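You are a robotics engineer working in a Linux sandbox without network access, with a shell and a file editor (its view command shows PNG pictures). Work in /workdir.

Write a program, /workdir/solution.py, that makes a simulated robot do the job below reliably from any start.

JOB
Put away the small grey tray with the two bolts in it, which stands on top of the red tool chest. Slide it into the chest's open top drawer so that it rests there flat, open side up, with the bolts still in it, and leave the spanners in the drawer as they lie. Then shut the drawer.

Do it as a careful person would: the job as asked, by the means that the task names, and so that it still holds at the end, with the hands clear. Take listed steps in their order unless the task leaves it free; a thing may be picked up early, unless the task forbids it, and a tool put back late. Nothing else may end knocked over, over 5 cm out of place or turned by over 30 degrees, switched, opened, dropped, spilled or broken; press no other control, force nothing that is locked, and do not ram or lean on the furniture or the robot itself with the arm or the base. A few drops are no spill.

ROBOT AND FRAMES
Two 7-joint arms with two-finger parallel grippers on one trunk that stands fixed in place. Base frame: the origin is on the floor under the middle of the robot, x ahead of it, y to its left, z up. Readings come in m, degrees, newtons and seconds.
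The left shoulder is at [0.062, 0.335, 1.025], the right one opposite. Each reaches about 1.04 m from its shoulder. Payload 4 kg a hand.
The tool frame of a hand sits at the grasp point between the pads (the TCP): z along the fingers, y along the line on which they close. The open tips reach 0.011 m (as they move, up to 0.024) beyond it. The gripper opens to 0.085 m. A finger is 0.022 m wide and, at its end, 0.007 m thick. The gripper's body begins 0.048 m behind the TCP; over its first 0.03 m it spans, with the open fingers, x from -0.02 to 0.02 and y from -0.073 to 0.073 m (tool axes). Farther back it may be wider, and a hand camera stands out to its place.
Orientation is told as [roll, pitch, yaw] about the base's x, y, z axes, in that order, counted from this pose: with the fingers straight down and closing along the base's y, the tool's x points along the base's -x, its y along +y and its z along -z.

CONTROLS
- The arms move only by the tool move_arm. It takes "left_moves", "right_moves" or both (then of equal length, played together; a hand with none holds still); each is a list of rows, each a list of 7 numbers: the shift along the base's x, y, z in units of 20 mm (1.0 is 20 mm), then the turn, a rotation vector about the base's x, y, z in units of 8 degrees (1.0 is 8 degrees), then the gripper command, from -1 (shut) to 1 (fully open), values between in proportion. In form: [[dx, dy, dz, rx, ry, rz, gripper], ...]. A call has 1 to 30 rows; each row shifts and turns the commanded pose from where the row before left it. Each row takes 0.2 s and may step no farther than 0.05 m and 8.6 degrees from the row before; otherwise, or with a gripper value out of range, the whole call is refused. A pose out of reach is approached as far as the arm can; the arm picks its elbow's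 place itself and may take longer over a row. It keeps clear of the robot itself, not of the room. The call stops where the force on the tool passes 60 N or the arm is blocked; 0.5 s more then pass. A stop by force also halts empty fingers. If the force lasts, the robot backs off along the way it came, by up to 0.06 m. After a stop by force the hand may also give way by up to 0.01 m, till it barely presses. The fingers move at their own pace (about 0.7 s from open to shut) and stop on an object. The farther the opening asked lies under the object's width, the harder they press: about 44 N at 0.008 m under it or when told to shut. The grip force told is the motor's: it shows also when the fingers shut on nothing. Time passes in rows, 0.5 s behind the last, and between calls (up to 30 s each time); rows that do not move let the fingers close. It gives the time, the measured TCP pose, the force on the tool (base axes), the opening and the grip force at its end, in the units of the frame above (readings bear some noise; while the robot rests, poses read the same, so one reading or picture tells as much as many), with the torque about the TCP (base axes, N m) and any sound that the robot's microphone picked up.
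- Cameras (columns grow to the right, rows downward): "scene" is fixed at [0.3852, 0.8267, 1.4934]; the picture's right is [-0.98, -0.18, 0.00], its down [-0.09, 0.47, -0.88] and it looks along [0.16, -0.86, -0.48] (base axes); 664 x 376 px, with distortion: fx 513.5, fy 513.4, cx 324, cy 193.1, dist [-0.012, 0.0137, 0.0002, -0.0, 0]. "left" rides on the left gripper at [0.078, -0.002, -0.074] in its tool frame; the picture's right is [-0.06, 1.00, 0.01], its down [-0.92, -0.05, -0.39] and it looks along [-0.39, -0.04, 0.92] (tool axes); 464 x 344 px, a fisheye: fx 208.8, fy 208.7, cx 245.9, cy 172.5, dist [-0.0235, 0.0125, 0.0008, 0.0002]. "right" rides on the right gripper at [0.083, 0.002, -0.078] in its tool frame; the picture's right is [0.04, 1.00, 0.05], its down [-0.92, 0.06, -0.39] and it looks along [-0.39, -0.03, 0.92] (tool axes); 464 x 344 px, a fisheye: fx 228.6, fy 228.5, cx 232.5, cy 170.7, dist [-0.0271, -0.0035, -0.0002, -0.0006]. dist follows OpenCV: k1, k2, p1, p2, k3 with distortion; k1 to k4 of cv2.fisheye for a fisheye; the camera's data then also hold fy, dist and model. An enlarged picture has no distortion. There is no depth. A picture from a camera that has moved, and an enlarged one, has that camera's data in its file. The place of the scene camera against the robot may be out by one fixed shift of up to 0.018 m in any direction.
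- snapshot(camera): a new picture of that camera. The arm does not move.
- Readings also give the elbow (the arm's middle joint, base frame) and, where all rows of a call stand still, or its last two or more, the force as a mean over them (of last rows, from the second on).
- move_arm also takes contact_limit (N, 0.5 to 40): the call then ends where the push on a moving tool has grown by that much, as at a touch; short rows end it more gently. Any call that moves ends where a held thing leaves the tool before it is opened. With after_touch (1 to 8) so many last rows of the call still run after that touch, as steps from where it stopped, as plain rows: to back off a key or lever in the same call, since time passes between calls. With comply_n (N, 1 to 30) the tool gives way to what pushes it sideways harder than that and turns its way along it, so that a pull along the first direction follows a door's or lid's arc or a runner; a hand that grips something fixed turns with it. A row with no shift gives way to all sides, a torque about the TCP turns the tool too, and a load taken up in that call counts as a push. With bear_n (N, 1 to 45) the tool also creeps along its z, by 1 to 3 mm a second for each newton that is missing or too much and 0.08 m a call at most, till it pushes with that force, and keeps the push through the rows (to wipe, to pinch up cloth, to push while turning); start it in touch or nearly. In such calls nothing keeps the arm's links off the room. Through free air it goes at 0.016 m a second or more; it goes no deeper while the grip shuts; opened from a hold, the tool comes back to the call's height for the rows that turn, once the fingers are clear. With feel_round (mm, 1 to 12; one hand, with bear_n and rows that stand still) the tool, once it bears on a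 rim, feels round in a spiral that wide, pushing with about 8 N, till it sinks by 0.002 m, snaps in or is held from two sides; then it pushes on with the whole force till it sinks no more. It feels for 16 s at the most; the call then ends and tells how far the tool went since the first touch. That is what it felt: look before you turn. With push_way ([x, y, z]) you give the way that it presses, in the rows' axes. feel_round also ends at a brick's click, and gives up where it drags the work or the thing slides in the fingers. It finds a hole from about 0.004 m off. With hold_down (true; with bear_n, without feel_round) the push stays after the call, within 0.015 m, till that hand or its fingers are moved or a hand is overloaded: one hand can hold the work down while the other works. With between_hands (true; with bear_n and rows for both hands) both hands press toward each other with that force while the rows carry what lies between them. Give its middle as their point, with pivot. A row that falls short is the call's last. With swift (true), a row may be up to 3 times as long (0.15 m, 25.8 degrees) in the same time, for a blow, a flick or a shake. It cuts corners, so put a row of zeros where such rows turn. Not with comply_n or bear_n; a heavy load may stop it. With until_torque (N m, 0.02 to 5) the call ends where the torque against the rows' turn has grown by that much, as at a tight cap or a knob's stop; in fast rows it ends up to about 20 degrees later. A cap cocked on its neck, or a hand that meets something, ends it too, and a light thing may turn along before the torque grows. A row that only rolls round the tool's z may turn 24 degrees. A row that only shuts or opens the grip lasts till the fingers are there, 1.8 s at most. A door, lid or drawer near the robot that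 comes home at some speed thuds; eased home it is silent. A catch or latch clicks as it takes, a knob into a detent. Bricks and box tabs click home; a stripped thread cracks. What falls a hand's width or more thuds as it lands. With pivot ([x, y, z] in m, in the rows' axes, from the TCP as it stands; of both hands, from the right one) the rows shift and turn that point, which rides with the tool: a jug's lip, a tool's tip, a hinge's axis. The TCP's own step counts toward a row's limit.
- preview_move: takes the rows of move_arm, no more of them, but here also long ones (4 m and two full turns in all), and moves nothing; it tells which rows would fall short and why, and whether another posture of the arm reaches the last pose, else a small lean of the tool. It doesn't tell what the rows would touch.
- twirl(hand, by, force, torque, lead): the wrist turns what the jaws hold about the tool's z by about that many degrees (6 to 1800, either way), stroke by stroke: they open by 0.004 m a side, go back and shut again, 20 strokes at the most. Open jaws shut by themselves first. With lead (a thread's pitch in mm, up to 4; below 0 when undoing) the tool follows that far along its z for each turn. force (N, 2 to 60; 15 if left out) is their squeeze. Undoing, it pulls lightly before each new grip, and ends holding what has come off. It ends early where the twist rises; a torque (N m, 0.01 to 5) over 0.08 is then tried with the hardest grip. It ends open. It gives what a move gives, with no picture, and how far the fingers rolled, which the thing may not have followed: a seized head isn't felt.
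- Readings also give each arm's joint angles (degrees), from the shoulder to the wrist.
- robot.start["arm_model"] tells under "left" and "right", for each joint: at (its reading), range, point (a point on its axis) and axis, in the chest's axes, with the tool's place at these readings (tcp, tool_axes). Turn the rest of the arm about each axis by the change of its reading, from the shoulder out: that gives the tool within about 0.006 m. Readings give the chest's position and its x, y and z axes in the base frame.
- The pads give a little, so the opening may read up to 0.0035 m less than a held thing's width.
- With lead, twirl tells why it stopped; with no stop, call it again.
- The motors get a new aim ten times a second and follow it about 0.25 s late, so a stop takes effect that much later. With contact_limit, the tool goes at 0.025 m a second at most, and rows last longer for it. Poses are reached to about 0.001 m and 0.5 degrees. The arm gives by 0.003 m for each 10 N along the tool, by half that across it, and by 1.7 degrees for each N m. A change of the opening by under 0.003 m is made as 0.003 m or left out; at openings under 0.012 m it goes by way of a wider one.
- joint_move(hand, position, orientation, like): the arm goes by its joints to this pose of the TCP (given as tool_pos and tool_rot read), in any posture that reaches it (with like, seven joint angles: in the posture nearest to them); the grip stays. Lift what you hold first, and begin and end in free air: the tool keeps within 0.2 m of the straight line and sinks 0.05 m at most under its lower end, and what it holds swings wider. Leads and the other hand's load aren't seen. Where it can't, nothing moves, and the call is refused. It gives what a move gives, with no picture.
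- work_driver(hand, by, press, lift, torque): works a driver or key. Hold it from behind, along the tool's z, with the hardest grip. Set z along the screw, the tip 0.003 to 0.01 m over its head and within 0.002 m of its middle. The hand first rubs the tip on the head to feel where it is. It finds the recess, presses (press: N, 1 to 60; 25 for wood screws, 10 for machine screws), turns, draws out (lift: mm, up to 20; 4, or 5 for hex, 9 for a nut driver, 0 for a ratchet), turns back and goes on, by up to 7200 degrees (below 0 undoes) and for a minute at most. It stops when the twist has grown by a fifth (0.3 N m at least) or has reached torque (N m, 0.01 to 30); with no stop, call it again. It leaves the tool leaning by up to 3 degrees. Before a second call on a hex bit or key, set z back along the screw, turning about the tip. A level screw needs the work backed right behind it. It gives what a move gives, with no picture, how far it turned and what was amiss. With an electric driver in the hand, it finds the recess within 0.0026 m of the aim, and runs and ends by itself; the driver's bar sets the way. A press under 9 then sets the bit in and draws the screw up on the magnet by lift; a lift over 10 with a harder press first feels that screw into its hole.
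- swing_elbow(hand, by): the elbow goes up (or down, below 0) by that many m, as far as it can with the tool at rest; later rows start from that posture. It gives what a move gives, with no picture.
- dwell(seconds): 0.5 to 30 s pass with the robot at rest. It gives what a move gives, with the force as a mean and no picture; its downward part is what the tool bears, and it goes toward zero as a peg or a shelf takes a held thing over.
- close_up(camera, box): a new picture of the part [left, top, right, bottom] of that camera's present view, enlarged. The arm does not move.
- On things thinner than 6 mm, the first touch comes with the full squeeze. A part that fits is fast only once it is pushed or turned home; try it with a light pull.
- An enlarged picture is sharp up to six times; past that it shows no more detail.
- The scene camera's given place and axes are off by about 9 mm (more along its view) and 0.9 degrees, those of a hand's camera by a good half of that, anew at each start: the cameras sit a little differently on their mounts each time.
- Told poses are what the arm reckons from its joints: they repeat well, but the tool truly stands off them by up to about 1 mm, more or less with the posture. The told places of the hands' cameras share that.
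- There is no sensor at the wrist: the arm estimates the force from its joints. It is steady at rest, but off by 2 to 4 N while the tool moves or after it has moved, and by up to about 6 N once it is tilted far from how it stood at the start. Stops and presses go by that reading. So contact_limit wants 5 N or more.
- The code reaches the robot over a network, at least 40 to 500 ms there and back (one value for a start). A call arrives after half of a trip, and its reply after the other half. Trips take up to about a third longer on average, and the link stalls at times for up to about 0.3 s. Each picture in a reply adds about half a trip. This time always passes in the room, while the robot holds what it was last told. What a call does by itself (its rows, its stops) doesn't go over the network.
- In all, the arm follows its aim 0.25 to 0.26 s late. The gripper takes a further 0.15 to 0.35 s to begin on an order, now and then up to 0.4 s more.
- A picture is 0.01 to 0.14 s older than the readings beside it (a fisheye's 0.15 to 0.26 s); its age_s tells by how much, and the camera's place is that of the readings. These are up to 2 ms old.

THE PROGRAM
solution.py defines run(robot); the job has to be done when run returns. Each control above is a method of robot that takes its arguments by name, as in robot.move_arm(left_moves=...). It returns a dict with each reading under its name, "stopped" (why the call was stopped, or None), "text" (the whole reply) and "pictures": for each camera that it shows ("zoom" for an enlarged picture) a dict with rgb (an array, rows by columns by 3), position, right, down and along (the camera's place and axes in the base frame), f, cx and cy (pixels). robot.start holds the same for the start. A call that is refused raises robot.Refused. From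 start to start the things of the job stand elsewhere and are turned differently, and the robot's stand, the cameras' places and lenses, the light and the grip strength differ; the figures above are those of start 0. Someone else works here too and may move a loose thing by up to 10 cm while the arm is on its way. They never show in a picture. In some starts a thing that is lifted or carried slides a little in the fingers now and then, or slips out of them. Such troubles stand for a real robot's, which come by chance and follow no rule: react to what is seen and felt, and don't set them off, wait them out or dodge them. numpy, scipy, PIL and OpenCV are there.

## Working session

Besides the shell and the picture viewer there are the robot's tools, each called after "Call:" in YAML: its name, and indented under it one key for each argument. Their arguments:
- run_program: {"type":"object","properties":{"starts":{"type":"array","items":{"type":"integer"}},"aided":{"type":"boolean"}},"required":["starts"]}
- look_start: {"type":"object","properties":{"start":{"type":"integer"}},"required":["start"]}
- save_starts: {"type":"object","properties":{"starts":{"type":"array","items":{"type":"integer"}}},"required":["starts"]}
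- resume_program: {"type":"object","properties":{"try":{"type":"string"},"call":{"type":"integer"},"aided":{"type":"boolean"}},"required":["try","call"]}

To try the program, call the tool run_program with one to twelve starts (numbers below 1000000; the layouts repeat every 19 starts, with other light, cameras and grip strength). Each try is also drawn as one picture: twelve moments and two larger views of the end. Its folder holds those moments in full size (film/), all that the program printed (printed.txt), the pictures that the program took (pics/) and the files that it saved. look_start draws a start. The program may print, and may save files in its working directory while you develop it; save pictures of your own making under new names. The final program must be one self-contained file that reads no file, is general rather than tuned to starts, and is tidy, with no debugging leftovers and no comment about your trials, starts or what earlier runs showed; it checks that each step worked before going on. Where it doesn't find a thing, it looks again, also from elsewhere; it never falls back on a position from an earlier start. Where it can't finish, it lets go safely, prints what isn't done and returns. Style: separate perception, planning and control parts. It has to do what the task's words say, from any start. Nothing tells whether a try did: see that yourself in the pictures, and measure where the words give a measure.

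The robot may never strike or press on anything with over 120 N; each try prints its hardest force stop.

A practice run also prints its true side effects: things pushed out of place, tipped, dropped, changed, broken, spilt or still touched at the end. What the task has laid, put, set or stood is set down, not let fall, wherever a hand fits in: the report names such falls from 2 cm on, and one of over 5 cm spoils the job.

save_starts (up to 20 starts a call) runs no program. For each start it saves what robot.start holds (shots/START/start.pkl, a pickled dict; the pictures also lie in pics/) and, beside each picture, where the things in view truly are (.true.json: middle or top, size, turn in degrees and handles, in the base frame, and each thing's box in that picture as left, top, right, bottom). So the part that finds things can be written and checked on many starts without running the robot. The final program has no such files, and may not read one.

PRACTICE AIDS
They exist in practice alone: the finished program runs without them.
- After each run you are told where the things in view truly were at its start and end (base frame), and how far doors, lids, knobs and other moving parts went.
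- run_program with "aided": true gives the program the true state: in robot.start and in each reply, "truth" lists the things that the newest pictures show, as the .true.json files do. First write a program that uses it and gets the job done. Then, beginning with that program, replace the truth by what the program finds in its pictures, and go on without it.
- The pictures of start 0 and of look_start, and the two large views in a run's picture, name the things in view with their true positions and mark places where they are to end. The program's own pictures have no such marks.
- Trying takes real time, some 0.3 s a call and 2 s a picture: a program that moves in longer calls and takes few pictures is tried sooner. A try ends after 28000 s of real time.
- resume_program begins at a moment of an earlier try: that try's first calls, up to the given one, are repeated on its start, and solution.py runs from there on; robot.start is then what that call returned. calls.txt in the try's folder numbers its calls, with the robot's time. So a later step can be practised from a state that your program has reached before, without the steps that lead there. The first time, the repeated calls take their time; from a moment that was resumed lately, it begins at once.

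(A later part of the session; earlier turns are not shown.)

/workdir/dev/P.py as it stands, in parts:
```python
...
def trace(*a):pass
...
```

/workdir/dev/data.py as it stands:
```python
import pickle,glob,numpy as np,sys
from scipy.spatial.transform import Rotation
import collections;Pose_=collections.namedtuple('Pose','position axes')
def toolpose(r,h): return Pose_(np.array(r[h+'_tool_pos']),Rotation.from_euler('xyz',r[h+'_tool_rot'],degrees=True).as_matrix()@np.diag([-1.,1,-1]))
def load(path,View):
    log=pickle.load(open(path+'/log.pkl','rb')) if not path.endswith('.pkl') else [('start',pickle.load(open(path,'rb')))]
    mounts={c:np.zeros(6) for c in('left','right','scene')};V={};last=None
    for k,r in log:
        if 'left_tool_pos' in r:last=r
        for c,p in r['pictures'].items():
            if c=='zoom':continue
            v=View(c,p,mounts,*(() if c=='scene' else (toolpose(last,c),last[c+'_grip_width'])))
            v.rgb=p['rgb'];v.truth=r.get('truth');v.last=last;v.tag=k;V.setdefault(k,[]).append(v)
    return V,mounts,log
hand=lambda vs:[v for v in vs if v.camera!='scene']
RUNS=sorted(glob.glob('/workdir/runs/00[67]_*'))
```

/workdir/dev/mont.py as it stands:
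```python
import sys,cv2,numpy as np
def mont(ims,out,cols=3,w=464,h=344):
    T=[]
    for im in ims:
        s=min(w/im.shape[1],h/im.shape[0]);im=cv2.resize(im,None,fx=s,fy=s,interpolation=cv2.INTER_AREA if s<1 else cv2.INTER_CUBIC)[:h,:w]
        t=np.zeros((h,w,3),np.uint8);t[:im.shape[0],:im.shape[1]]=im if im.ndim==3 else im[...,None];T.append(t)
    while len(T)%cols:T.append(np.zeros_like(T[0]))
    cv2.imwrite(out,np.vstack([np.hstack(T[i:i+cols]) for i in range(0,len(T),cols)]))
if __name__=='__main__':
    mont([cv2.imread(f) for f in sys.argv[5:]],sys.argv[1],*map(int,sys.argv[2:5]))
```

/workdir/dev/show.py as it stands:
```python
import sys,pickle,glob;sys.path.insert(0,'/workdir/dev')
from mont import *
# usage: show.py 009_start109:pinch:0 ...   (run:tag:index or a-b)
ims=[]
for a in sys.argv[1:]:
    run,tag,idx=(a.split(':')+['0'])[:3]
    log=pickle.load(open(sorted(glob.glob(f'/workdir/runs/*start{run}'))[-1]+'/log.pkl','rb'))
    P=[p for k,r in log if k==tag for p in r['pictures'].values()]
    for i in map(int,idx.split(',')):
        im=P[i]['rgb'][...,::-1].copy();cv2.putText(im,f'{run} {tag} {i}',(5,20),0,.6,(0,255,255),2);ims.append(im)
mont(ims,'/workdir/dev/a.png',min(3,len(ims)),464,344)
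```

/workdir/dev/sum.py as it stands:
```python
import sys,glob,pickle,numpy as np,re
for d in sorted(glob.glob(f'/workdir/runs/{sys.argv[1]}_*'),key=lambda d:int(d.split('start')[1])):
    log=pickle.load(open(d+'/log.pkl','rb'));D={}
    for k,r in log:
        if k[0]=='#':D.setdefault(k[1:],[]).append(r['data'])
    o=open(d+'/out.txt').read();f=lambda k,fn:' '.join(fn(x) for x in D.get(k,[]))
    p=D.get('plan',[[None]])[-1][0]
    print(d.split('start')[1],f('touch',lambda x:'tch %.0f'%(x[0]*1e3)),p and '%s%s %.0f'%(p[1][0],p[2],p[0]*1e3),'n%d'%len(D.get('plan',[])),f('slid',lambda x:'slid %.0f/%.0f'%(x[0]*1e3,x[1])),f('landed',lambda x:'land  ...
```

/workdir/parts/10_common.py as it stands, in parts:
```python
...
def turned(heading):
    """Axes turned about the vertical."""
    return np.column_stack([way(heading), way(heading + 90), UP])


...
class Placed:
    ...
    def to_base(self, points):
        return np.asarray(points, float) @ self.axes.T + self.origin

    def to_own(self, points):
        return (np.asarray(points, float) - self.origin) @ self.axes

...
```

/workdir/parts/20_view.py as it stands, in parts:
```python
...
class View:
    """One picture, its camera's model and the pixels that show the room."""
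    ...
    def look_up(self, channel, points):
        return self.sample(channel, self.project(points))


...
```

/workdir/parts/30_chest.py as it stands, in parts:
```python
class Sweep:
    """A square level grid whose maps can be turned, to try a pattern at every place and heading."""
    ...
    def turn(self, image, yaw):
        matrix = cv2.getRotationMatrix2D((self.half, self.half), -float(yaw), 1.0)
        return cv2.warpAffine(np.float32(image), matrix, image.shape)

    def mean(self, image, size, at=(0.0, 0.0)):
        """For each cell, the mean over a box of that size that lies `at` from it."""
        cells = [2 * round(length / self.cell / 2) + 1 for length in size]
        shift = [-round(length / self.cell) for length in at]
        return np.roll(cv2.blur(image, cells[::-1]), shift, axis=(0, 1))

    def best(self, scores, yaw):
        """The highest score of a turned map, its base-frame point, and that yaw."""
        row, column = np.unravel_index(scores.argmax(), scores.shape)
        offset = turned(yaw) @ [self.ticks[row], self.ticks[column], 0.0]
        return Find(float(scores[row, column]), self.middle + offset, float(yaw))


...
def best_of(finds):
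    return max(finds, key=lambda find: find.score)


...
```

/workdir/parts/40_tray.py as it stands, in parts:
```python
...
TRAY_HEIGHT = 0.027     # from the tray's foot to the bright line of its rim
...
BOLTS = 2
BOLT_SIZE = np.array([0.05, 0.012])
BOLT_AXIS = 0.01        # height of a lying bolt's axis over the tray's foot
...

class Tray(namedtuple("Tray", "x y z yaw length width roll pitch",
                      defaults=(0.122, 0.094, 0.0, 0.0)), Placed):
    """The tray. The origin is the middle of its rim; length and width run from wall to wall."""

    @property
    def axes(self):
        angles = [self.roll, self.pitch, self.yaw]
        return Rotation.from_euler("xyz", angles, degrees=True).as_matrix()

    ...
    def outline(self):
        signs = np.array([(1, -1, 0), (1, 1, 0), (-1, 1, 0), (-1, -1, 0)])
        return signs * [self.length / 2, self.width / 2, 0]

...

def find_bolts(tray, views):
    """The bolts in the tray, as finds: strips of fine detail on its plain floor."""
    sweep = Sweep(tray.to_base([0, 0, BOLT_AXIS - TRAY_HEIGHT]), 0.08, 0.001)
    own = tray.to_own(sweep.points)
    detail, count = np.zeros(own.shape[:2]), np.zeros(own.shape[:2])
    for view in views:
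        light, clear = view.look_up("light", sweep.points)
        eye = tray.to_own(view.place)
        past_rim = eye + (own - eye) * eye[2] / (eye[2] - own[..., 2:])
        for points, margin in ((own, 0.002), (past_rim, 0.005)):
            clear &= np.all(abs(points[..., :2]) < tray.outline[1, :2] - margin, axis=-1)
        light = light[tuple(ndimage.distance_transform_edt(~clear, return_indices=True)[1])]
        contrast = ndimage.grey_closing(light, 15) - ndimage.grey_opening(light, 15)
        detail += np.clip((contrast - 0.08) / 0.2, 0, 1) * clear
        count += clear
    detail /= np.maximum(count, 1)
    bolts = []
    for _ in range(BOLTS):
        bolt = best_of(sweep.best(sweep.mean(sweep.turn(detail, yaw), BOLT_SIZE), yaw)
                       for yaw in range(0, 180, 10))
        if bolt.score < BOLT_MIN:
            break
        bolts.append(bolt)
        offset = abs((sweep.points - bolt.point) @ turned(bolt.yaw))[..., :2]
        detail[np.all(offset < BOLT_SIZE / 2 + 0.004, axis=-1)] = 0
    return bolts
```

Call:
run_program:
  starts: [111,112,113,114,115,116,117,118,119,120,121,122]

```text
start 111: the program ran to its end; ended at 123 s after 43 calls; force stops 0; side effects: none; picture: runs/010_start111/film.png
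truly, at the start (base frame, m): bolt tray middle [0.795, 0.021, 0.966], turned 139.0 degrees; red chest first drawer inside top [0.634, 0.055, 0.801], turned -71.0 degrees; red chest first drawer middle [0.593, 0.041, 0.826], slid to 0.2923 (shut 0.0, open 0.328); combination spanner middle [0.494, 0.007, 0.803], turned -72.0 degrees; combination spanner middle [0.526, 0.018, 0.803], turned -71.0 degrees; combination spanner middle [0.562, 0.03, 0.804], turned -72.0 degrees; combination spanner middle [0.609, 0.046, 0.804], turned -71.0 degrees; hex bolt middle [0.783, 0.007, 0.964], turned -119.0 degrees; combination spanner middle [0.652, 0.061, 0.804], turned -72.0 degrees; hex bolt middle [0.808, 0.036, 0.964], turned -119.0 degrees
truly, at the end (base frame, m): bolt tray middle [0.968, -0.063, 0.815], turned -161.0 degrees; red chest first drawer middle [0.869, 0.136, 0.826], slid to -0.0 (shut 0.0, open 0.328); combination spanner middle [0.838, 0.125, 0.804], turned -72.0 degrees; combination spanner middle [0.885, 0.141, 0.804], turned -71.0 degrees; ratchet middle [0.844, 0.314, 0.968], turned -54.0 degrees; red chest second drawer middle [0.869, 0.136, 0.726], slid to 0.0 (shut 0.0, open 0.328)
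truly, parts that move: red chest first drawer slides from 0 (shut) to 328 (open) mm: 292.3 at the start, -0 to 292.3 on the way, -0 at the end; red chest second drawer slides from 0 (shut) to 328 (open) mm: 0 at the start, 0 to 0 on the way, 0 at the end

start 112: the program ran to its end; ended at 117 s after 43 calls; force stops 0; side effects: none; picture: runs/010_start112/film.png
truly, at the start (base frame, m): bolt tray middle [0.829, -0.132, 0.976], turned 176.0 degrees; red chest first drawer inside top [0.65, -0.016, 0.81], turned -71.0 degrees; red chest first drawer middle [0.609, -0.031, 0.835], slid to 0.2746 (shut 0.0, open 0.328); combination spanner middle [0.511, -0.065, 0.813], turned -71.0 degrees; combination spanner middle [0.542, -0.054, 0.813], turned -71.0 degrees; combination spanner middle [0.578, -0.042, 0.813], turned -71.0 degrees; ratchet middle [0.754, 0.196, 0.977], turned -88.0 degrees; combination spanner middle [0.625, -0.026, 0.814], turned -70.0 degrees
truly, at the end (base frame, m): bolt tray middle [0.967, -0.134, 0.825], turned -160.0 degrees; red chest first drawer middle [0.868, 0.06, 0.835], slid to 0.0 (shut 0.0, open 0.328); combination spanner middle [0.77, 0.026, 0.813], turned -71.0 degrees; combination spanner middle [0.801, 0.037, 0.813], turned -71.0 degrees; ratchet middle [0.754, 0.196, 0.977], turned -88.0 degrees; combination spanner middle [0.837, 0.049, 0.813], turned -71.0 degrees; combination spanner middle [0.884, 0.066, 0.814], turned -70.0 degrees; red chest second drawer middle [0.868, 0.06, 0.735], slid to 0.0 (shut 0.0, open 0.328)
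truly, parts that move: red chest first drawer slides from 0 (shut) to 328 (open) mm: 274.6 at the start, -0 to 274.6 on the way, 0 at the end; red chest second drawer slides from 0 (shut) to 328 (open) mm: 0 at the start, 0 to 0 on the way, 0 at the end; red chest third drawer slides from 0 (shut) to 328 (open) mm: 0 at the start, 0 to 0 on the way, 0 at the end; red chest fourth drawer slides from 0 (shut) to 328 (open) mm: 0 at the start, 0 to 0 on the way, 0 at the end

start 113: the program ran to its end; ended at 113 s after 43 calls; force stops 0; side effects: none; picture: runs/010_start113/film.png
truly, at the start (base frame, m): bolt tray middle [0.783, -0.018, 0.972], turned 118.0 degrees; red chest first drawer inside top [0.627, 0.047, 0.806], turned -66.0 degrees; red chest first drawer middle [0.587, 0.029, 0.831], slid to 0.2714 (shut 0.0, open 0.328); combination spanner middle [0.491, -0.012, 0.809], turned -67.0 degrees; combination spanner middle [0.522, 0.001, 0.809], turned -66.0 degrees; combination spanner middle [0.556, 0.016, 0.809], turned -67.0 degrees; hex bolt middle [0.768, -0.027, 0.969], turned -140.0 degrees; combination spanner middle [0.602, 0.036, 0.81], turned -66.0 degrees
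truly, at the end (base frame, m): bolt tray middle [0.944, -0.055, 0.821], turned 22.0 degrees; red chest first drawer middle [0.835, 0.138, 0.831], slid to -0.0 (shut 0.0, open 0.328); combination spanner middle [0.74, 0.096, 0.809], turned -67.0 degrees; combination spanner middle [0.771, 0.109, 0.809], turned -66.0 degrees; ratchet middle [0.725, 0.256, 0.973], turned -83.0 degrees; combination spanner middle [0.805, 0.124, 0.809], turned -67.0 degrees; combination spanner middle [0.851, 0.144, 0.81], turned -66.0 degrees; screwdriver middle [0.71, 0.079, 0.618], turned -65.0 degrees; red chest second drawer middle [0.835, 0.138, 0.731], slid to 0.0 (shut 0.0, open 0.328)
truly, parts that move: red chest first drawer slides from 0 (shut) to 328 (open) mm: 271.4 at the start, -0 to 271.4 on the way, -0 at the end; red chest second drawer slides from 0 (shut) to 328 (open) mm: 0 at the start, 0 to 0 on the way, 0 at the end

start 114: the program ran to its end; ended at 115 s after 43 calls; force stops 0; side effects: none; picture: runs/010_start114/film.png
truly, at the start (base frame, m): bolt tray middle [0.811, 0.015, 0.975], turned 87.0 degrees; red chest first drawer inside top [0.625, 0.073, 0.81], turned -65.0 degrees; red chest first drawer middle [0.586, 0.054, 0.834], slid to 0.29 (shut 0.0, open 0.328); ratchet middle [0.728, 0.284, 0.977], turned -52.0 degrees; combination spanner middle [0.491, 0.01, 0.812], turned -65.0 degrees; combination spanner middle [0.522, 0.024, 0.812], turned -65.0 degrees; combination spanner middle [0.556, 0.04, 0.812], turned -65.0 degrees
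truly, at the end (base frame, m): bolt tray middle [0.969, -0.009, 0.824], turned 27.0 degrees; red chest first drawer middle [0.848, 0.178, 0.834], slid to -0.0 (shut 0.0, open 0.328); combination spanner middle [0.754, 0.133, 0.812], turned -65.0 degrees; ratchet middle [0.728, 0.284, 0.977], turned -52.0 degrees; combination spanner middle [0.784, 0.147, 0.812], turned -65.0 degrees; combination spanner middle [0.819, 0.163, 0.812], turned -65.0 degrees; combination spanner middle [0.863, 0.184, 0.813], turned -64.0 degrees; red chest second drawer middle [0.848, 0.178, 0.734], slid to 0.0 (shut 0.0, open 0.328)
truly, parts that move: red chest first drawer slides from 0 (shut) to 328 (open) mm: 290 at the start, -0 to 290 on the way, -0 at the end; red chest second drawer slides from 0 (shut) to 328 (open) mm: 0 at the start, 0 to 0 on the way, 0 at the end

start 115: the program ran to its end; ended at 108 s after 43 calls; force stops 0; side effects: none; picture: runs/010_start115/film.png
truly, at the start (base frame, m): bolt tray middle [0.516, 0.621, 0.981], turned -89.0 degrees; red chest first drawer inside top [0.513, 0.538, 0.815], turned -26.0 degrees; red chest first drawer middle [0.494, 0.499, 0.84], slid to 0.2283 (shut 0.0, open 0.328); hex bolt middle [0.497, 0.62, 0.978], turned 12.0 degrees; hex bolt middle [0.534, 0.621, 0.978], turned 12.0 degrees; combination spanner middle [0.479, 0.469, 0.818], turned -27.0 degrees; combination spanner middle [0.462, 0.435, 0.818], turned -26.0 degrees; ratchet middle [0.45, 0.796, 0.982], turned 4.0 degrees; combination spanner middle [0.448, 0.405, 0.818], turned -27.0 degrees; combination spanner middle [0.501, 0.513, 0.819], turned -26.0 degrees; combination spanner middle [0.522, 0.554, 0.819],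 turned -27.0 degrees; combination spanner middle [0.55, 0.611, 0.819], turned -25.0 degrees
truly, at the end (base frame, m): bolt tray middle [0.767, 0.587, 0.83], turned -125.0 degrees; red chest first drawer middle [0.595, 0.703, 0.84], slid to -0.0 (shut 0.0, open 0.328); ratchet middle [0.537, 0.583, 0.731], turned -26.0 degrees; combination spanner middle [0.581, 0.674, 0.818], turned -27.0 degrees; extension bar middle [0.557, 0.63, 0.724], turned -28.0 degrees; red chest second drawer middle [0.578, 0.668, 0.74], slid to 0.0395 (shut 0.0, open 0.328); extension bar middle [0.576, 0.667, 0.725], turned -27.0 degrees; combination spanner middle [0.603, 0.718, 0.819], turned -26.0 degrees; ratchet middle [0.45, 0.796, 0.982], turned 4.0 degrees; hex bolt middle [0.752, 0.597, 0.827], turned -24.0 degrees; hex bolt middle [0.781, 0.576, 0.827], turned -24.0 degrees; screwdriver middle [0.552, 0.609, 0.626], turned -27.0 degrees
truly, parts that move: red chest first drawer slides from 0 (shut) to 328 (open) mm: 228.3 at the start, -0 to 228.3 on the way, -0 at the end; red chest second drawer slides from 0 (shut) to 328 (open) mm: 39.5 at the start, 39.5 to 39.5 on the way, 39.5 at the end

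start 116: the program ran to its end; ended at 116 s after 43 calls; force stops 0; side effects: none; picture: runs/010_start116/film.png
truly, at the start (base frame, m): bolt tray middle [0.753, -0.081, 0.965], turned -55.0 degrees; red chest first drawer inside top [0.622, 0.023, 0.799], turned -73.0 degrees; red chest first drawer middle [0.581, 0.01, 0.824], slid to 0.25 (shut 0.0, open 0.328); combination spanner middle [0.479, -0.022, 0.802], turned -73.0 degrees; combination spanner middle [0.511, -0.002, 0.802], turned -72.0 degrees; combination spanner middle [0.548, 0.004, 0.802], turned -73.0 degrees; combination spanner middle [0.597, 0.014, 0.803], turned -72.0 degrees
truly, at the end (base frame, m): bolt tray middle [0.85, -0.114, 0.814], turned -91.0 degrees; red chest first drawer middle [0.819, 0.085, 0.824], slid to 0.0 (shut 0.0, open 0.328); combination spanner middle [0.717, 0.053, 0.802], turned -73.0 degrees; combination spanner middle [0.75, 0.073, 0.802], turned -72.0 degrees; ratchet middle [0.681, 0.04, 0.715], turned -72.0 degrees; combination spanner middle [0.787, 0.079, 0.802], turned -73.0 degrees; extension bar middle [0.729, 0.058, 0.708], turned -74.0 degrees; red chest second drawer middle [0.77, 0.069, 0.724], slid to 0.0512 (shut 0.0, open 0.328); hex bolt middle [0.831, -0.114, 0.811], turned 10.0 degrees; combination spanner middle [0.835, 0.089, 0.803], turned -72.0 degrees; hex bolt middle [0.869, -0.115, 0.811], turned 10.0 degrees; ratchet middle [0.775, 0.295, 0.966], turned -70.0 degrees
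truly, parts that move: red chest first drawer slides from 0 (shut) to 328 (open) mm: 250 at the start, -0 to 250 on the way, 0 at the end; red chest second drawer slides from 0 (shut) to 328 (open) mm: 51.2 at the start, 51.2 to 51.2 on the way, 51.2 at the end

start 117: the program ran to its end; ended at 120 s after 44 calls; force stops 0; side effects: none; picture: runs/010_start117/film.png
truly, at the start (base frame, m): bolt tray middle [0.826, -0.07, 0.969], turned -74.0 degrees; red chest first drawer inside top [0.601, 0.027, 0.804], turned -70.0 degrees; red chest first drawer middle [0.56, 0.013, 0.829], slid to 0.3238 (shut 0.0, open 0.328); combination spanner middle [0.462, -0.022, 0.807], turned -71.0 degrees; combination spanner middle [0.493, -0.011, 0.807], turned -70.0 degrees; combination spanner middle [0.529, 0.001, 0.807], turned -71.0 degrees; combination spanner middle [0.576, 0.018, 0.808], turned -70.0 degrees; hex bolt middle [0.807, -0.075, 0.967], turned 27.0 degrees; combination spanner middle [0.619, 0.033, 0.808], turned -71.0 degrees
truly, at the end (base frame, m): bolt tray middle [0.904, -0.091, 0.818], turned -158.0 degrees; red chest first drawer middle [0.865, 0.121, 0.829], slid to -0.0 (shut 0.0, open 0.328); combination spanner middle [0.767, 0.086, 0.807], turned -71.0 degrees; ratchet middle [0.716, 0.067, 0.721], turned -70.0 degrees; combination spanner middle [0.799, 0.097, 0.807], turned -70.0 degrees; ratchet middle [0.747, 0.253, 0.972], turned -54.0 degrees; extension bar middle [0.764, 0.087, 0.714], turned -72.0 degrees; combination spanner middle [0.834, 0.11, 0.807], turned -71.0 degrees; red chest second drawer middle [0.804, 0.1, 0.729], slid to 0.0647 (shut 0.0, open 0.328); combination spanner middle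 [0.881, 0.126, 0.808], turned -70.0 degrees; hex bolt middle [0.896, -0.074, 0.816], turned -56.0 degrees; hex bolt middle [0.911, -0.109, 0.816], turned -56.0 degrees
truly, parts that move: red chest first drawer slides from 0 (shut) to 328 (open) mm: 323.8 at the start, -0 to 323.8 on the way, -0 at the end; red chest second drawer slides from 0 (shut) to 328 (open) mm: 64.7 at the start, 64.7 to 64.7 on the way, 64.7 at the end

start 118: the program ran to its end; ended at 116 s after 43 calls; force stops 0; side effects: none; picture: runs/010_start118/film.png
truly, at the start (base frame, m): bolt tray middle [0.845, 0.015, 0.974], turned -6.0 degrees; red chest first drawer inside top [0.699, 0.098, 0.809], turned -67.0 degrees; red chest first drawer middle [0.659, 0.081, 0.834], slid to 0.25 (shut 0.0, open 0.328)
truly, at the end (base frame, m): bolt tray middle [0.967, -0.006, 0.823], turned 0.0 degrees; red chest first drawer middle [0.889, 0.179, 0.834], slid to -0.0 (shut 0.0, open 0.328); combination spanner middle [0.859, 0.165, 0.812], turned -68.0 degrees; ratchet middle [0.791, 0.332, 0.976], turned -59.0 degrees; combination spanner middle [0.904, 0.185, 0.812], turned -67.0 degrees; hex bolt middle [0.967, 0.012, 0.821], turned 102.0 degrees; red chest second drawer middle [0.889, 0.179, 0.734], slid to 0.0 (shut 0.0, open 0.328); hex bolt middle [0.967, -0.024, 0.821], turned 102.0 degrees
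truly, parts that move: red chest first drawer slides from 0 (shut) to 328 (open) mm: 250 at the start, -0 to 250 on the way, -0 at the end; red chest second drawer slides from 0 (shut) to 328 (open) mm: 0 at the start, 0 to 0 on the way, 0 at the end

start 119: the program ran to its end; ended at 110 s after 43 calls; force stops 0; side effects: none; picture: runs/010_start119/film.png
truly, at the start (base frame, m): bolt tray middle [0.808, 0.005, 0.976], turned -75.0 degrees; red chest first drawer inside top [0.626, 0.09, 0.81], turned -68.0 degrees; red chest first drawer middle [0.586, 0.074, 0.835], slid to 0.2797 (shut 0.0, open 0.328); combination spanner middle [0.489, 0.035, 0.813], turned -69.0 degrees; combination spanner middle [0.52, 0.047, 0.813], turned -68.0 degrees
truly, at the end (base frame, m): bolt tray middle [0.956, -0.017, 0.825], turned -159.0 degrees; red chest first drawer middle [0.845, 0.178, 0.835], slid to -0.0 (shut 0.0, open 0.328); combination spanner middle [0.749, 0.139, 0.813], turned -69.0 degrees; combination spanner middle [0.78, 0.152, 0.813], turned -68.0 degrees; combination spanner middle [0.815, 0.166, 0.813], turned -69.0 degrees; ratchet middle [0.789, 0.294, 0.978], turned -101.0 degrees; combination spanner middle [0.861, 0.184, 0.814], turned -68.0 degrees; screwdriver middle [0.717, 0.123, 0.622], turned -66.0 degrees; red chest second drawer middle [0.845, 0.178, 0.735], slid to 0.0 (shut 0.0, open 0.328)
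truly, parts that move: red chest first drawer slides from 0 (shut) to 328 (open) mm: 279.7 at the start, -0 to 279.7 on the way, -0 at the end; red chest second drawer slides from 0 (shut) to 328 (open) mm: 0 at the start, 0 to 0 on the way, 0 at the end

start 120: the program ran to its end; ended at 123 s after 43 calls; force stops 0; side effects: none; picture: runs/010_start120/film.png
truly, at the start (base frame, m): bolt tray middle [0.84, 0.002, 0.972], turned 160.0 degrees; red chest first drawer inside top [0.667, 0.072, 0.806], turned -66.0 degrees; red chest first drawer middle [0.627, 0.054, 0.831], slid to 0.2808 (shut 0.0, open 0.328); combination spanner middle [0.532, 0.012, 0.809], turned -67.0 degrees
truly, at the end (base frame, m): bolt tray middle [0.991, -0.015, 0.821], turned -163.0 degrees; red chest first drawer middle [0.884, 0.169, 0.831], slid to -0.0 (shut 0.0, open 0.328); ratchet middle [0.72, 0.315, 0.974], turned -50.0 degrees; ratchet middle [0.768, 0.116, 0.723], turned -66.0 degrees; combination spanner middle [0.854, 0.155, 0.809], turned -67.0 degrees; extension bar middle [0.814, 0.139, 0.716], turned -68.0 degrees; red chest second drawer middle [0.853, 0.155, 0.731], slid to 0.0332 (shut 0.0, open 0.328); combination spanner middle [0.899, 0.175, 0.81], turned -66.0 degrees
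truly, parts that move: red chest first drawer slides from 0 (shut) to 328 (open) mm: 280.8 at the start, -0 to 280.8 on the way, -0 at the end; red chest second drawer slides from 0 (shut) to 328 (open) mm: 33.2 at the start, 33.2 to 33.2 on the way, 33.2 at the end

start 121: the program ran to its end; ended at 122 s after 43 calls; force stops 0; side effects: none; picture: runs/010_start121/film.png
truly, at the start (base frame, m): bolt tray middle [0.843, -0.084, 0.976], turned 103.0 degrees; red chest first drawer inside top [0.699, -0.002, 0.81], turned -71.0 degrees; red chest first drawer middle [0.658, -0.016, 0.835], slid to 0.2578 (shut 0.0, open 0.328); combination spanner middle [0.56, -0.051, 0.813], turned -72.0 degrees; combination spanner middle [0.591, -0.04, 0.813], turned -71.0 degrees; combination spanner middle [0.627, -0.028, 0.813], turned -72.0 degrees; hex bolt middle [0.825, -0.088, 0.973], turned -155.0 degrees; combination spanner middle [0.674, -0.012, 0.814], turned -71.0 degrees
truly, at the end (base frame, m): bolt tray middle [0.988, -0.128, 0.825], turned 13.0 degrees; red chest first drawer middle [0.902, 0.067, 0.835], slid to -0.0 (shut 0.0, open 0.328); combination spanner middle [0.804, 0.033, 0.813], turned -72.0 degrees; combination spanner middle [0.835, 0.044, 0.813], turned -71.0 degrees; combination spanner middle [0.871, 0.056, 0.813], turned -72.0 degrees; combination spanner middle [0.918, 0.072, 0.814], turned -71.0 degrees; screwdriver middle [0.764, 0.016, 0.622], turned -69.0 degrees; ratchet middle [0.871, 0.25, 0.978], turned -81.0 degrees; red chest second drawer middle [0.902, 0.067, 0.735], slid to 0.0 (shut 0.0, open 0.328)
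truly, parts that move: red chest first drawer slides from 0 (shut) to 328 (open) mm: 257.8 at the start, -0 to 257.8 on the way, -0 at the end; red chest second drawer slides from 0 (shut) to 328 (open) mm: 0 at the start, 0 to 0 on the way, 0 at the end

start 122: the program ran to its end; ended at 118 s after 44 calls; force stops 0; side effects: none; picture: runs/010_start122/film.png
truly, at the start (base frame, m): bolt tray middle [0.752, 0.112, 0.967], turned -38.0 degrees; red chest first drawer inside top [0.624, -0.007, 0.801], turned -68.0 degrees; red chest first drawer middle [0.583, -0.023, 0.826], slid to 0.3213 (shut 0.0, open 0.328); hex bolt middle [0.741, 0.098, 0.964], turned 63.0 degrees; hex bolt middle [0.763, 0.126, 0.964], turned 63.0 degrees; combination spanner middle [0.487, -0.061, 0.803], turned -69.0 degrees; combination spanner middle [0.518, -0.049, 0.804], turned -68.0 degrees; combination spanner middle [0.553, -0.035, 0.804], turned -69.0 degrees; combination spanner middle [0.599, -0.017, 0.804], turned -68.0 degrees; combination spanner middle [0.641, 0.0, 0.805], turned -69.0 degrees; ratchet middle [0.826, 0.264, 0.968], turned -79.0 degrees
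truly, at the end (base frame, m): bolt tray middle [0.803, 0.295, 0.816], turned 21.0 degrees; red chest first drawer middle [0.882, 0.096, 0.826], slid to -0.0 (shut 0.0, open 0.328); combination spanner middle [0.851, 0.084, 0.804], turned -69.0 degrees; combination spanner middle [0.897, 0.102, 0.804], turned -68.0 degrees; ratchet middle [0.826, 0.264, 0.968], turned -79.0 degrees; hex bolt middle [0.809, 0.279, 0.813], turned 123.0 degrees; red chest second drawer middle [0.882, 0.096, 0.726], slid to 0.0 (shut 0.0, open 0.328)
truly, parts that move: red chest first drawer slides from 0 (shut) to 328 (open) mm: 321.3 at the start, -0 to 321.3 on the way, -0 at the end; red chest second drawer slides from 0 (shut) to 328 (open) mm: 0 at the start, 0 to 0 on the way, 0 at the end
```

```bash
cd /workdir && python dev/sum.py 010
```

```text
111 tch 1 l(1, -1, 40) 31 n2 slid 3/1 slid 1/0 land 0.5 b1.00,0.98 push -2.1c bar 1.00 
112 tch 3 r(1, -1, 40) 34 n2 slid 2/0 slid 0/0 land 0.8 b1.00,0.98 push -2.3c bar 0.96 
113 tch -8 r(0, 1, 35) 33 n2 slid 2/0 slid 2/0 land -3.9 b1.00,1.00 push -2.6c bar 1.00 
114 tch 4 r(2, 1, 35) 33 n2 slid 1/0 slid 1/0 land -0.6 b1.00,0.99 push 0.4c bar 1.00 
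115 tch 5 l(3, -1, 15) 33 n2 slid 1/1 slid 1/0 land -1.8 b1.00,0.97 push -0.8c bar 1.00 
116 tch -1 r(2, -1, 20) 30 n2 slid 1/0 slid 1/0 land 0.1 b1.00,0.90 push -1.9c bar 1.00 
117 tch -1 r(2, -1, 35) 31 n2 slid 3/1 slid 1/0 land -4.2 b0.99,0.99 push -1.1c bar 1.00 
118 tch 3 l(1, -1, 40) 29 n2 slid 1/0 slid 2/1 land -1.8 b1.00,1.00 push -1.2c bar 1.00 
119 tch 1 r(0, 1, 35) 32 n2 slid 3/2 slid 0/0 land -1.5 b0.98,0.98 push -0.9c bar 1.00 
120 tch -4 l(1, -1, 40) 32 n2 slid 2/1 slid 1/1 land 0.4 b1.00,0.99 push -1.8c bar 0.96 
121 tch 1 r(0, 1, 35) 29 n2 slid 1/1 slid 0/1 land -3.3 b1.00,1.00 push -1.2c bar 1.00 
122 tch 4 l(3, 1, 20) 36 n2 slid 1/1 slid 0/0 land -0.8 b1.00,1.00 push -1.5c bar 0.96 
```

```bash
cd /workdir && cp solution.py dev/good_010.py && python - <<'E'
import sys,pickle,glob;sys.path.insert(0,'dev')
from mont import *
ims=[]
for n in range(111,123):
    log=pickle.load(open(f'runs/010_start{n}/log.pkl','rb'))
    p=[r['pictures']['zoom'] for k,r in log if k=='close_up'][0]
    if n==111:print({k:(v if k!='rgb' else v.shape) for k,v in p.items()})
    ims.append(p['rgb'][...,::-1])
mont(ims,'dev/a.png',4,320,280)
E
```

```text
{'position': array([ 0.6519, -0.1711,  1.0798]), 'right': array([-0.2589, -0.9651, -0.0417]), 'down': array([-0.9638,  0.2609, -0.0537]), 'along': array([ 0.0627,  0.0263, -0.9977]), 'f': 617.7, 'cx': 242.2, 'cy': 285.2, 'age_s': 0.222, 'rgb': (464, 464, 3)}
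```

View /workdir/dev/a.png

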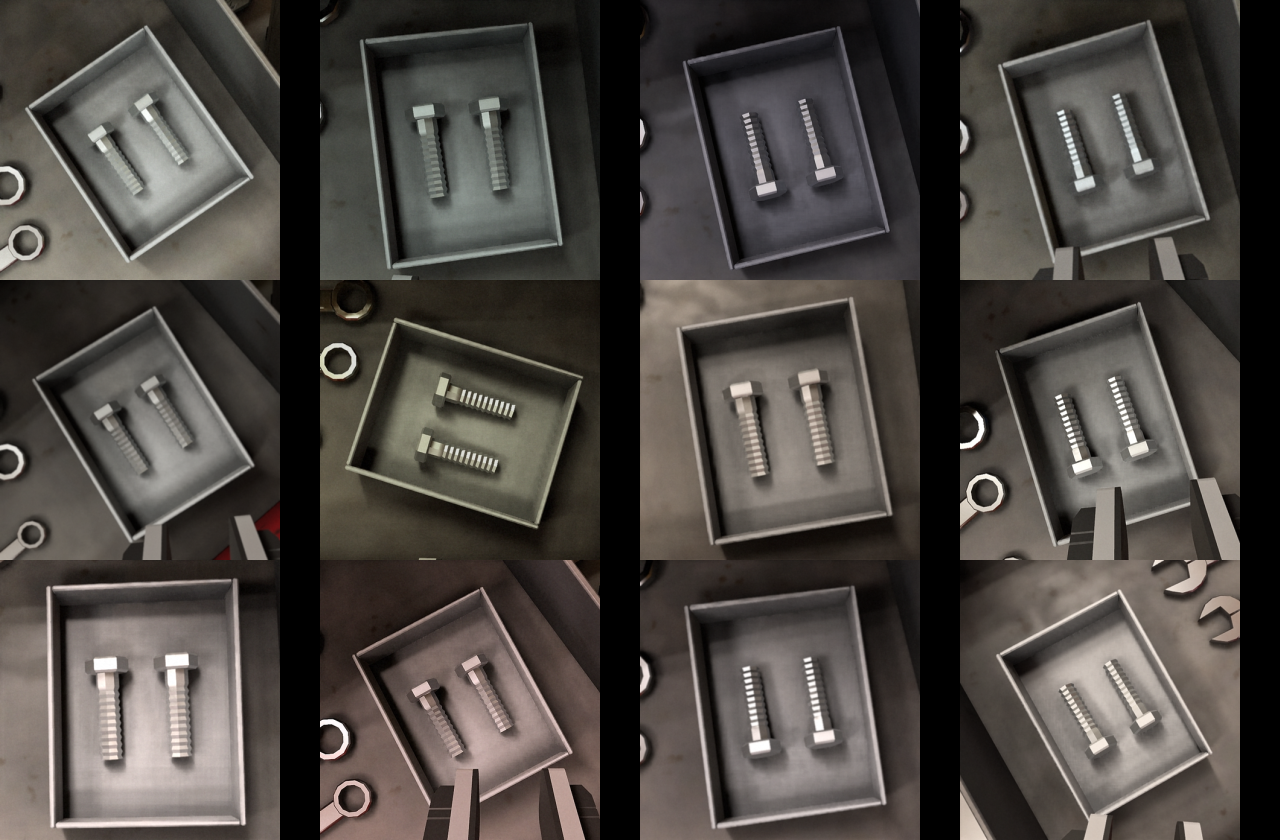

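```bash
cd /workdir && python - <<'E'
p='parts/40_tray.py';s=open(p).read()
a=s.index('def find_bolts')
s=s[:a]+'''def thread_scores(sweep, light, yaw):
    """How regular the stripes across that yaw are round each cell, at about a bolt's pitch."""
    ripple = ndimage.gaussian_filter(sweep.turn(light, yaw), 1.3, order=(2, 0))
    ripple = np.tanh(ripple / 0.005)
    scores = []
    for pitch in THREAD_PITCHES:
        phase = 2 * np.pi * sweep.ticks[:, None] / pitch
        scores.append(np.hypot(*(sweep.mean(ripple * wave(phase), THREAD_SIZE)
                                 for wave in (np.cos, np.sin))))
    return np.max(scores, axis=0)


def count_bolts(tray, close_view):
    """How many bolts show their threads inside the tray."""
    sweep = Sweep(tray.to_base([0, 0, THREAD_HEIGHT - TRAY_HEIGHT]), 0.08, 0.0005)
    light, _ = close_view.look_up("light", sweep.points)
    scores = {yaw: thread_scores(sweep, light, yaw) for yaw in range(0, 180, 10)}
    vacant = np.all(abs(tray.to_own(sweep.points)[..., :2]) < tray.outline[1, :2], axis=-1)
    for count in range(BOLTS):
        thread = best_of(sweep.best(score * sweep.turn(vacant, yaw), yaw)
                         for yaw, score in scores.items())
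        trace("thread", thread)
        if thread.score < THREAD_MIN:
            return count
        offset = abs((sweep.points - thread.point) @ turned(thread.yaw))[..., :2]
        vacant &= np.any(offset > np.add(THREAD_SIZE, 0.003), axis=-1)
    return BOLTS


'''
a=s.index('BOLT_SIZE');b=s.index('class Tray')
s=s[:a]+'''THREAD_SIZE = (0.028, 0.006)
THREAD_PITCHES = np.arange(0.003, 0.0043, 0.0002)
THREAD_HEIGHT = 0.013   # of a lying bolt's shank over the tray's foot
THREAD_MIN = 0.3


'''+s[b:]
open(p,'w').write(s)
E
cd dev; cat > t7.py <<'E'
from P import *
import P;P.BOLTS=3;P.THREAD_MIN=0
for n in range(111,123):
    log=pickle.load(open(f'../runs/010_start{n}/log.pkl','rb'))
    p=[r['pictures']['zoom'] for k,r in log if k=='close_up'][0];_,t,m=[r['data'] for k,r in log if k=='#bolts'][0];t=Tray(*t)
    P.trace=lambda k,b:print(' %.2f'%b.score,(t.to_own(b.point)[:2]*1000).round(),end='')
    t0=time.time();count_bolts(t,View('left',p,{'left':m}));print(' %.2fs'%(time.time()-t0))
E
python t7.py
```

```text
 0.55 [-14.  16.] 0.48 [-14. -22.] 0.36 [53. 46.] 0.33s
 0.62 [-16. -19.] 0.60 [-16.  17.] 0.37 [ 57. -35.] 0.30s
 0.59 [ -9. -16.] 0.55 [-9. 19.] 0.30 [23. 20.] 0.29s
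 0.60 [ 6. 16.] 0.59 [ 12. -20.] 0.34 [51. 41.] 0.29s
 0.62 [  4. -19.] 0.59 [ 4. 18.] 0.29 [-15.  -8.] 0.30s
 0.63 [  6. -18.] 0.62 [ 4. 18.] 0.32 [-52.  47.] 0.29s
 0.63 [ 14. -15.] 0.62 [11. 23.] 0.33 [-28. -36.] 0.29s
 0.61 [12. 19.] 0.60 [ 12. -17.] 0.35 [-19. -17.] 0.29s
 0.63 [ 14. -15.] 0.62 [15. 22.] 0.34 [ 13. -34.] 0.31s
 0.59 [-16. -19.] 0.58 [-16.  17.] 0.38 [54. 38.] 0.31s
 0.60 [-11.  19.] 0.60 [ -7. -14.] 0.34 [-54.  38.] 0.31s
 0.53 [ 10. -15.] 0.52 [10. 20.] 0.35 [-14. -24.] 0.30s
```

```bash
cd /workdir && for sc in 0.01 0.02; do sed -i -E "s/ripple \/ 0\.[0-9]+\)/ripple \/ $sc)/; s/yaw\), 1\.3, order/yaw), 1.5, order/; s/np.arange\(0.003, 0.0043, 0.0002\)/np.arange(0.0028, 0.0042, 0.00015)/" parts/40_tray.py; (cd dev; python t7.py | sed -E 's/\[[^]]*\]//g; s/ 0\...s//' | tr '\n' '|'); echo; done
```

```text
 0.51  0.42  0.30 | 0.58  0.58  0.34 | 0.61  0.53  0.29 | 0.62  0.59  0.29 | 0.58  0.52  0.27 | 0.63  0.63  0.32 | 0.62  0.62  0.30 | 0.64  0.63  0.29 | 0.61  0.61  0.31 | 0.57  0.56  0.35 | 0.62  0.62  0.28 | 0.53  0.52  0.31 |
 0.39  0.30  0.24 | 0.53  0.51  0.26 | 0.58  0.48  0.26 | 0.59  0.53  0.26 | 0.48  0.40  0.23 | 0.63  0.63  0.32 | 0.60  0.60  0.28 | 0.63  0.62  0.27 | 0.57  0.56  0.29 | 0.49  0.48  0.30 | 0.60  0.60  0.25 | 0.49  0.45  0.25 |
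```

```bash
cd /workdir && python - <<'E'
p='parts/40_tray.py';s=open(p).read()
a=s.index('def thread_scores');b=s.index('def count_bolts')
s=s[:a]+'''def thread_scores(sweep, light, yaw):
    """How plainly stripes of about a bolt's pitch run on, without a break, along that yaw."""
    ripple = np.tanh(ndimage.gaussian_filter(sweep.turn(light, yaw), 1.4, order=(2, 0)) / 0.008)
    phases = 2 * np.pi * sweep.ticks[:, None] / THREAD_PITCH
    strength = np.hypot(*(sweep.mean(ripple * wave(phases), (2 * THREAD_PITCH, THREAD_SIZE[1]))
                          for wave in (np.cos, np.sin)))
    return ndimage.minimum_filter1d(strength, round(THREAD_SIZE[0] / sweep.cell), axis=0)


'''+s[b:]
s=s.replace('THREAD_PITCHES = np.arange(0.0028, 0.0042, 0.00015)','THREAD_PITCH = 0.0034').replace('(0.028, 0.006)','(0.024, 0.006)')
open(p,'w').write(s)
E
cd dev; python t7.py
```

```text
 0.41 [-14.  16.] 0.29 [-15. -22.] 0.19 [  0. -15.] 0.14s
 0.48 [-15. -20.] 0.48 [-12.  15.] 0.22 [-6. 23.] 0.14s
 0.52 [-10. -16.] 0.45 [-10.  19.] 0.15 [-61.  44.] 0.13s
 0.52 [10. 16.] 0.50 [ 10. -20.] 0.13 [52. 41.] 0.13s
 0.49 [  5. -18.] 0.44 [ 7. 20.] 0.12 [-60.  18.] 0.13s
 0.52 [14. 16.] 0.52 [ 14. -21.] 0.19 [-59.   3.] 0.13s
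 0.51 [ 12. -15.] 0.51 [11. 23.] 0.13 [ 33. -44.] 0.13s
 0.52 [ 12. -18.] 0.52 [10. 20.] 0.21 [ 2. 11.] 0.13s
 0.51 [ 14. -15.] 0.50 [13. 23.] 0.17 [-14. -21.] 0.13s
 0.49 [-14. -20.] 0.48 [-14.  16.] 0.19 [54. 33.] 0.13s
 0.53 [ -8. -16.] 0.52 [-9. 21.] 0.18 [ 20. -16.] 0.13s
 0.43 [ 5. 20.] 0.43 [ 10. -15.] 0.17 [ 2. 11.] 0.13s
```

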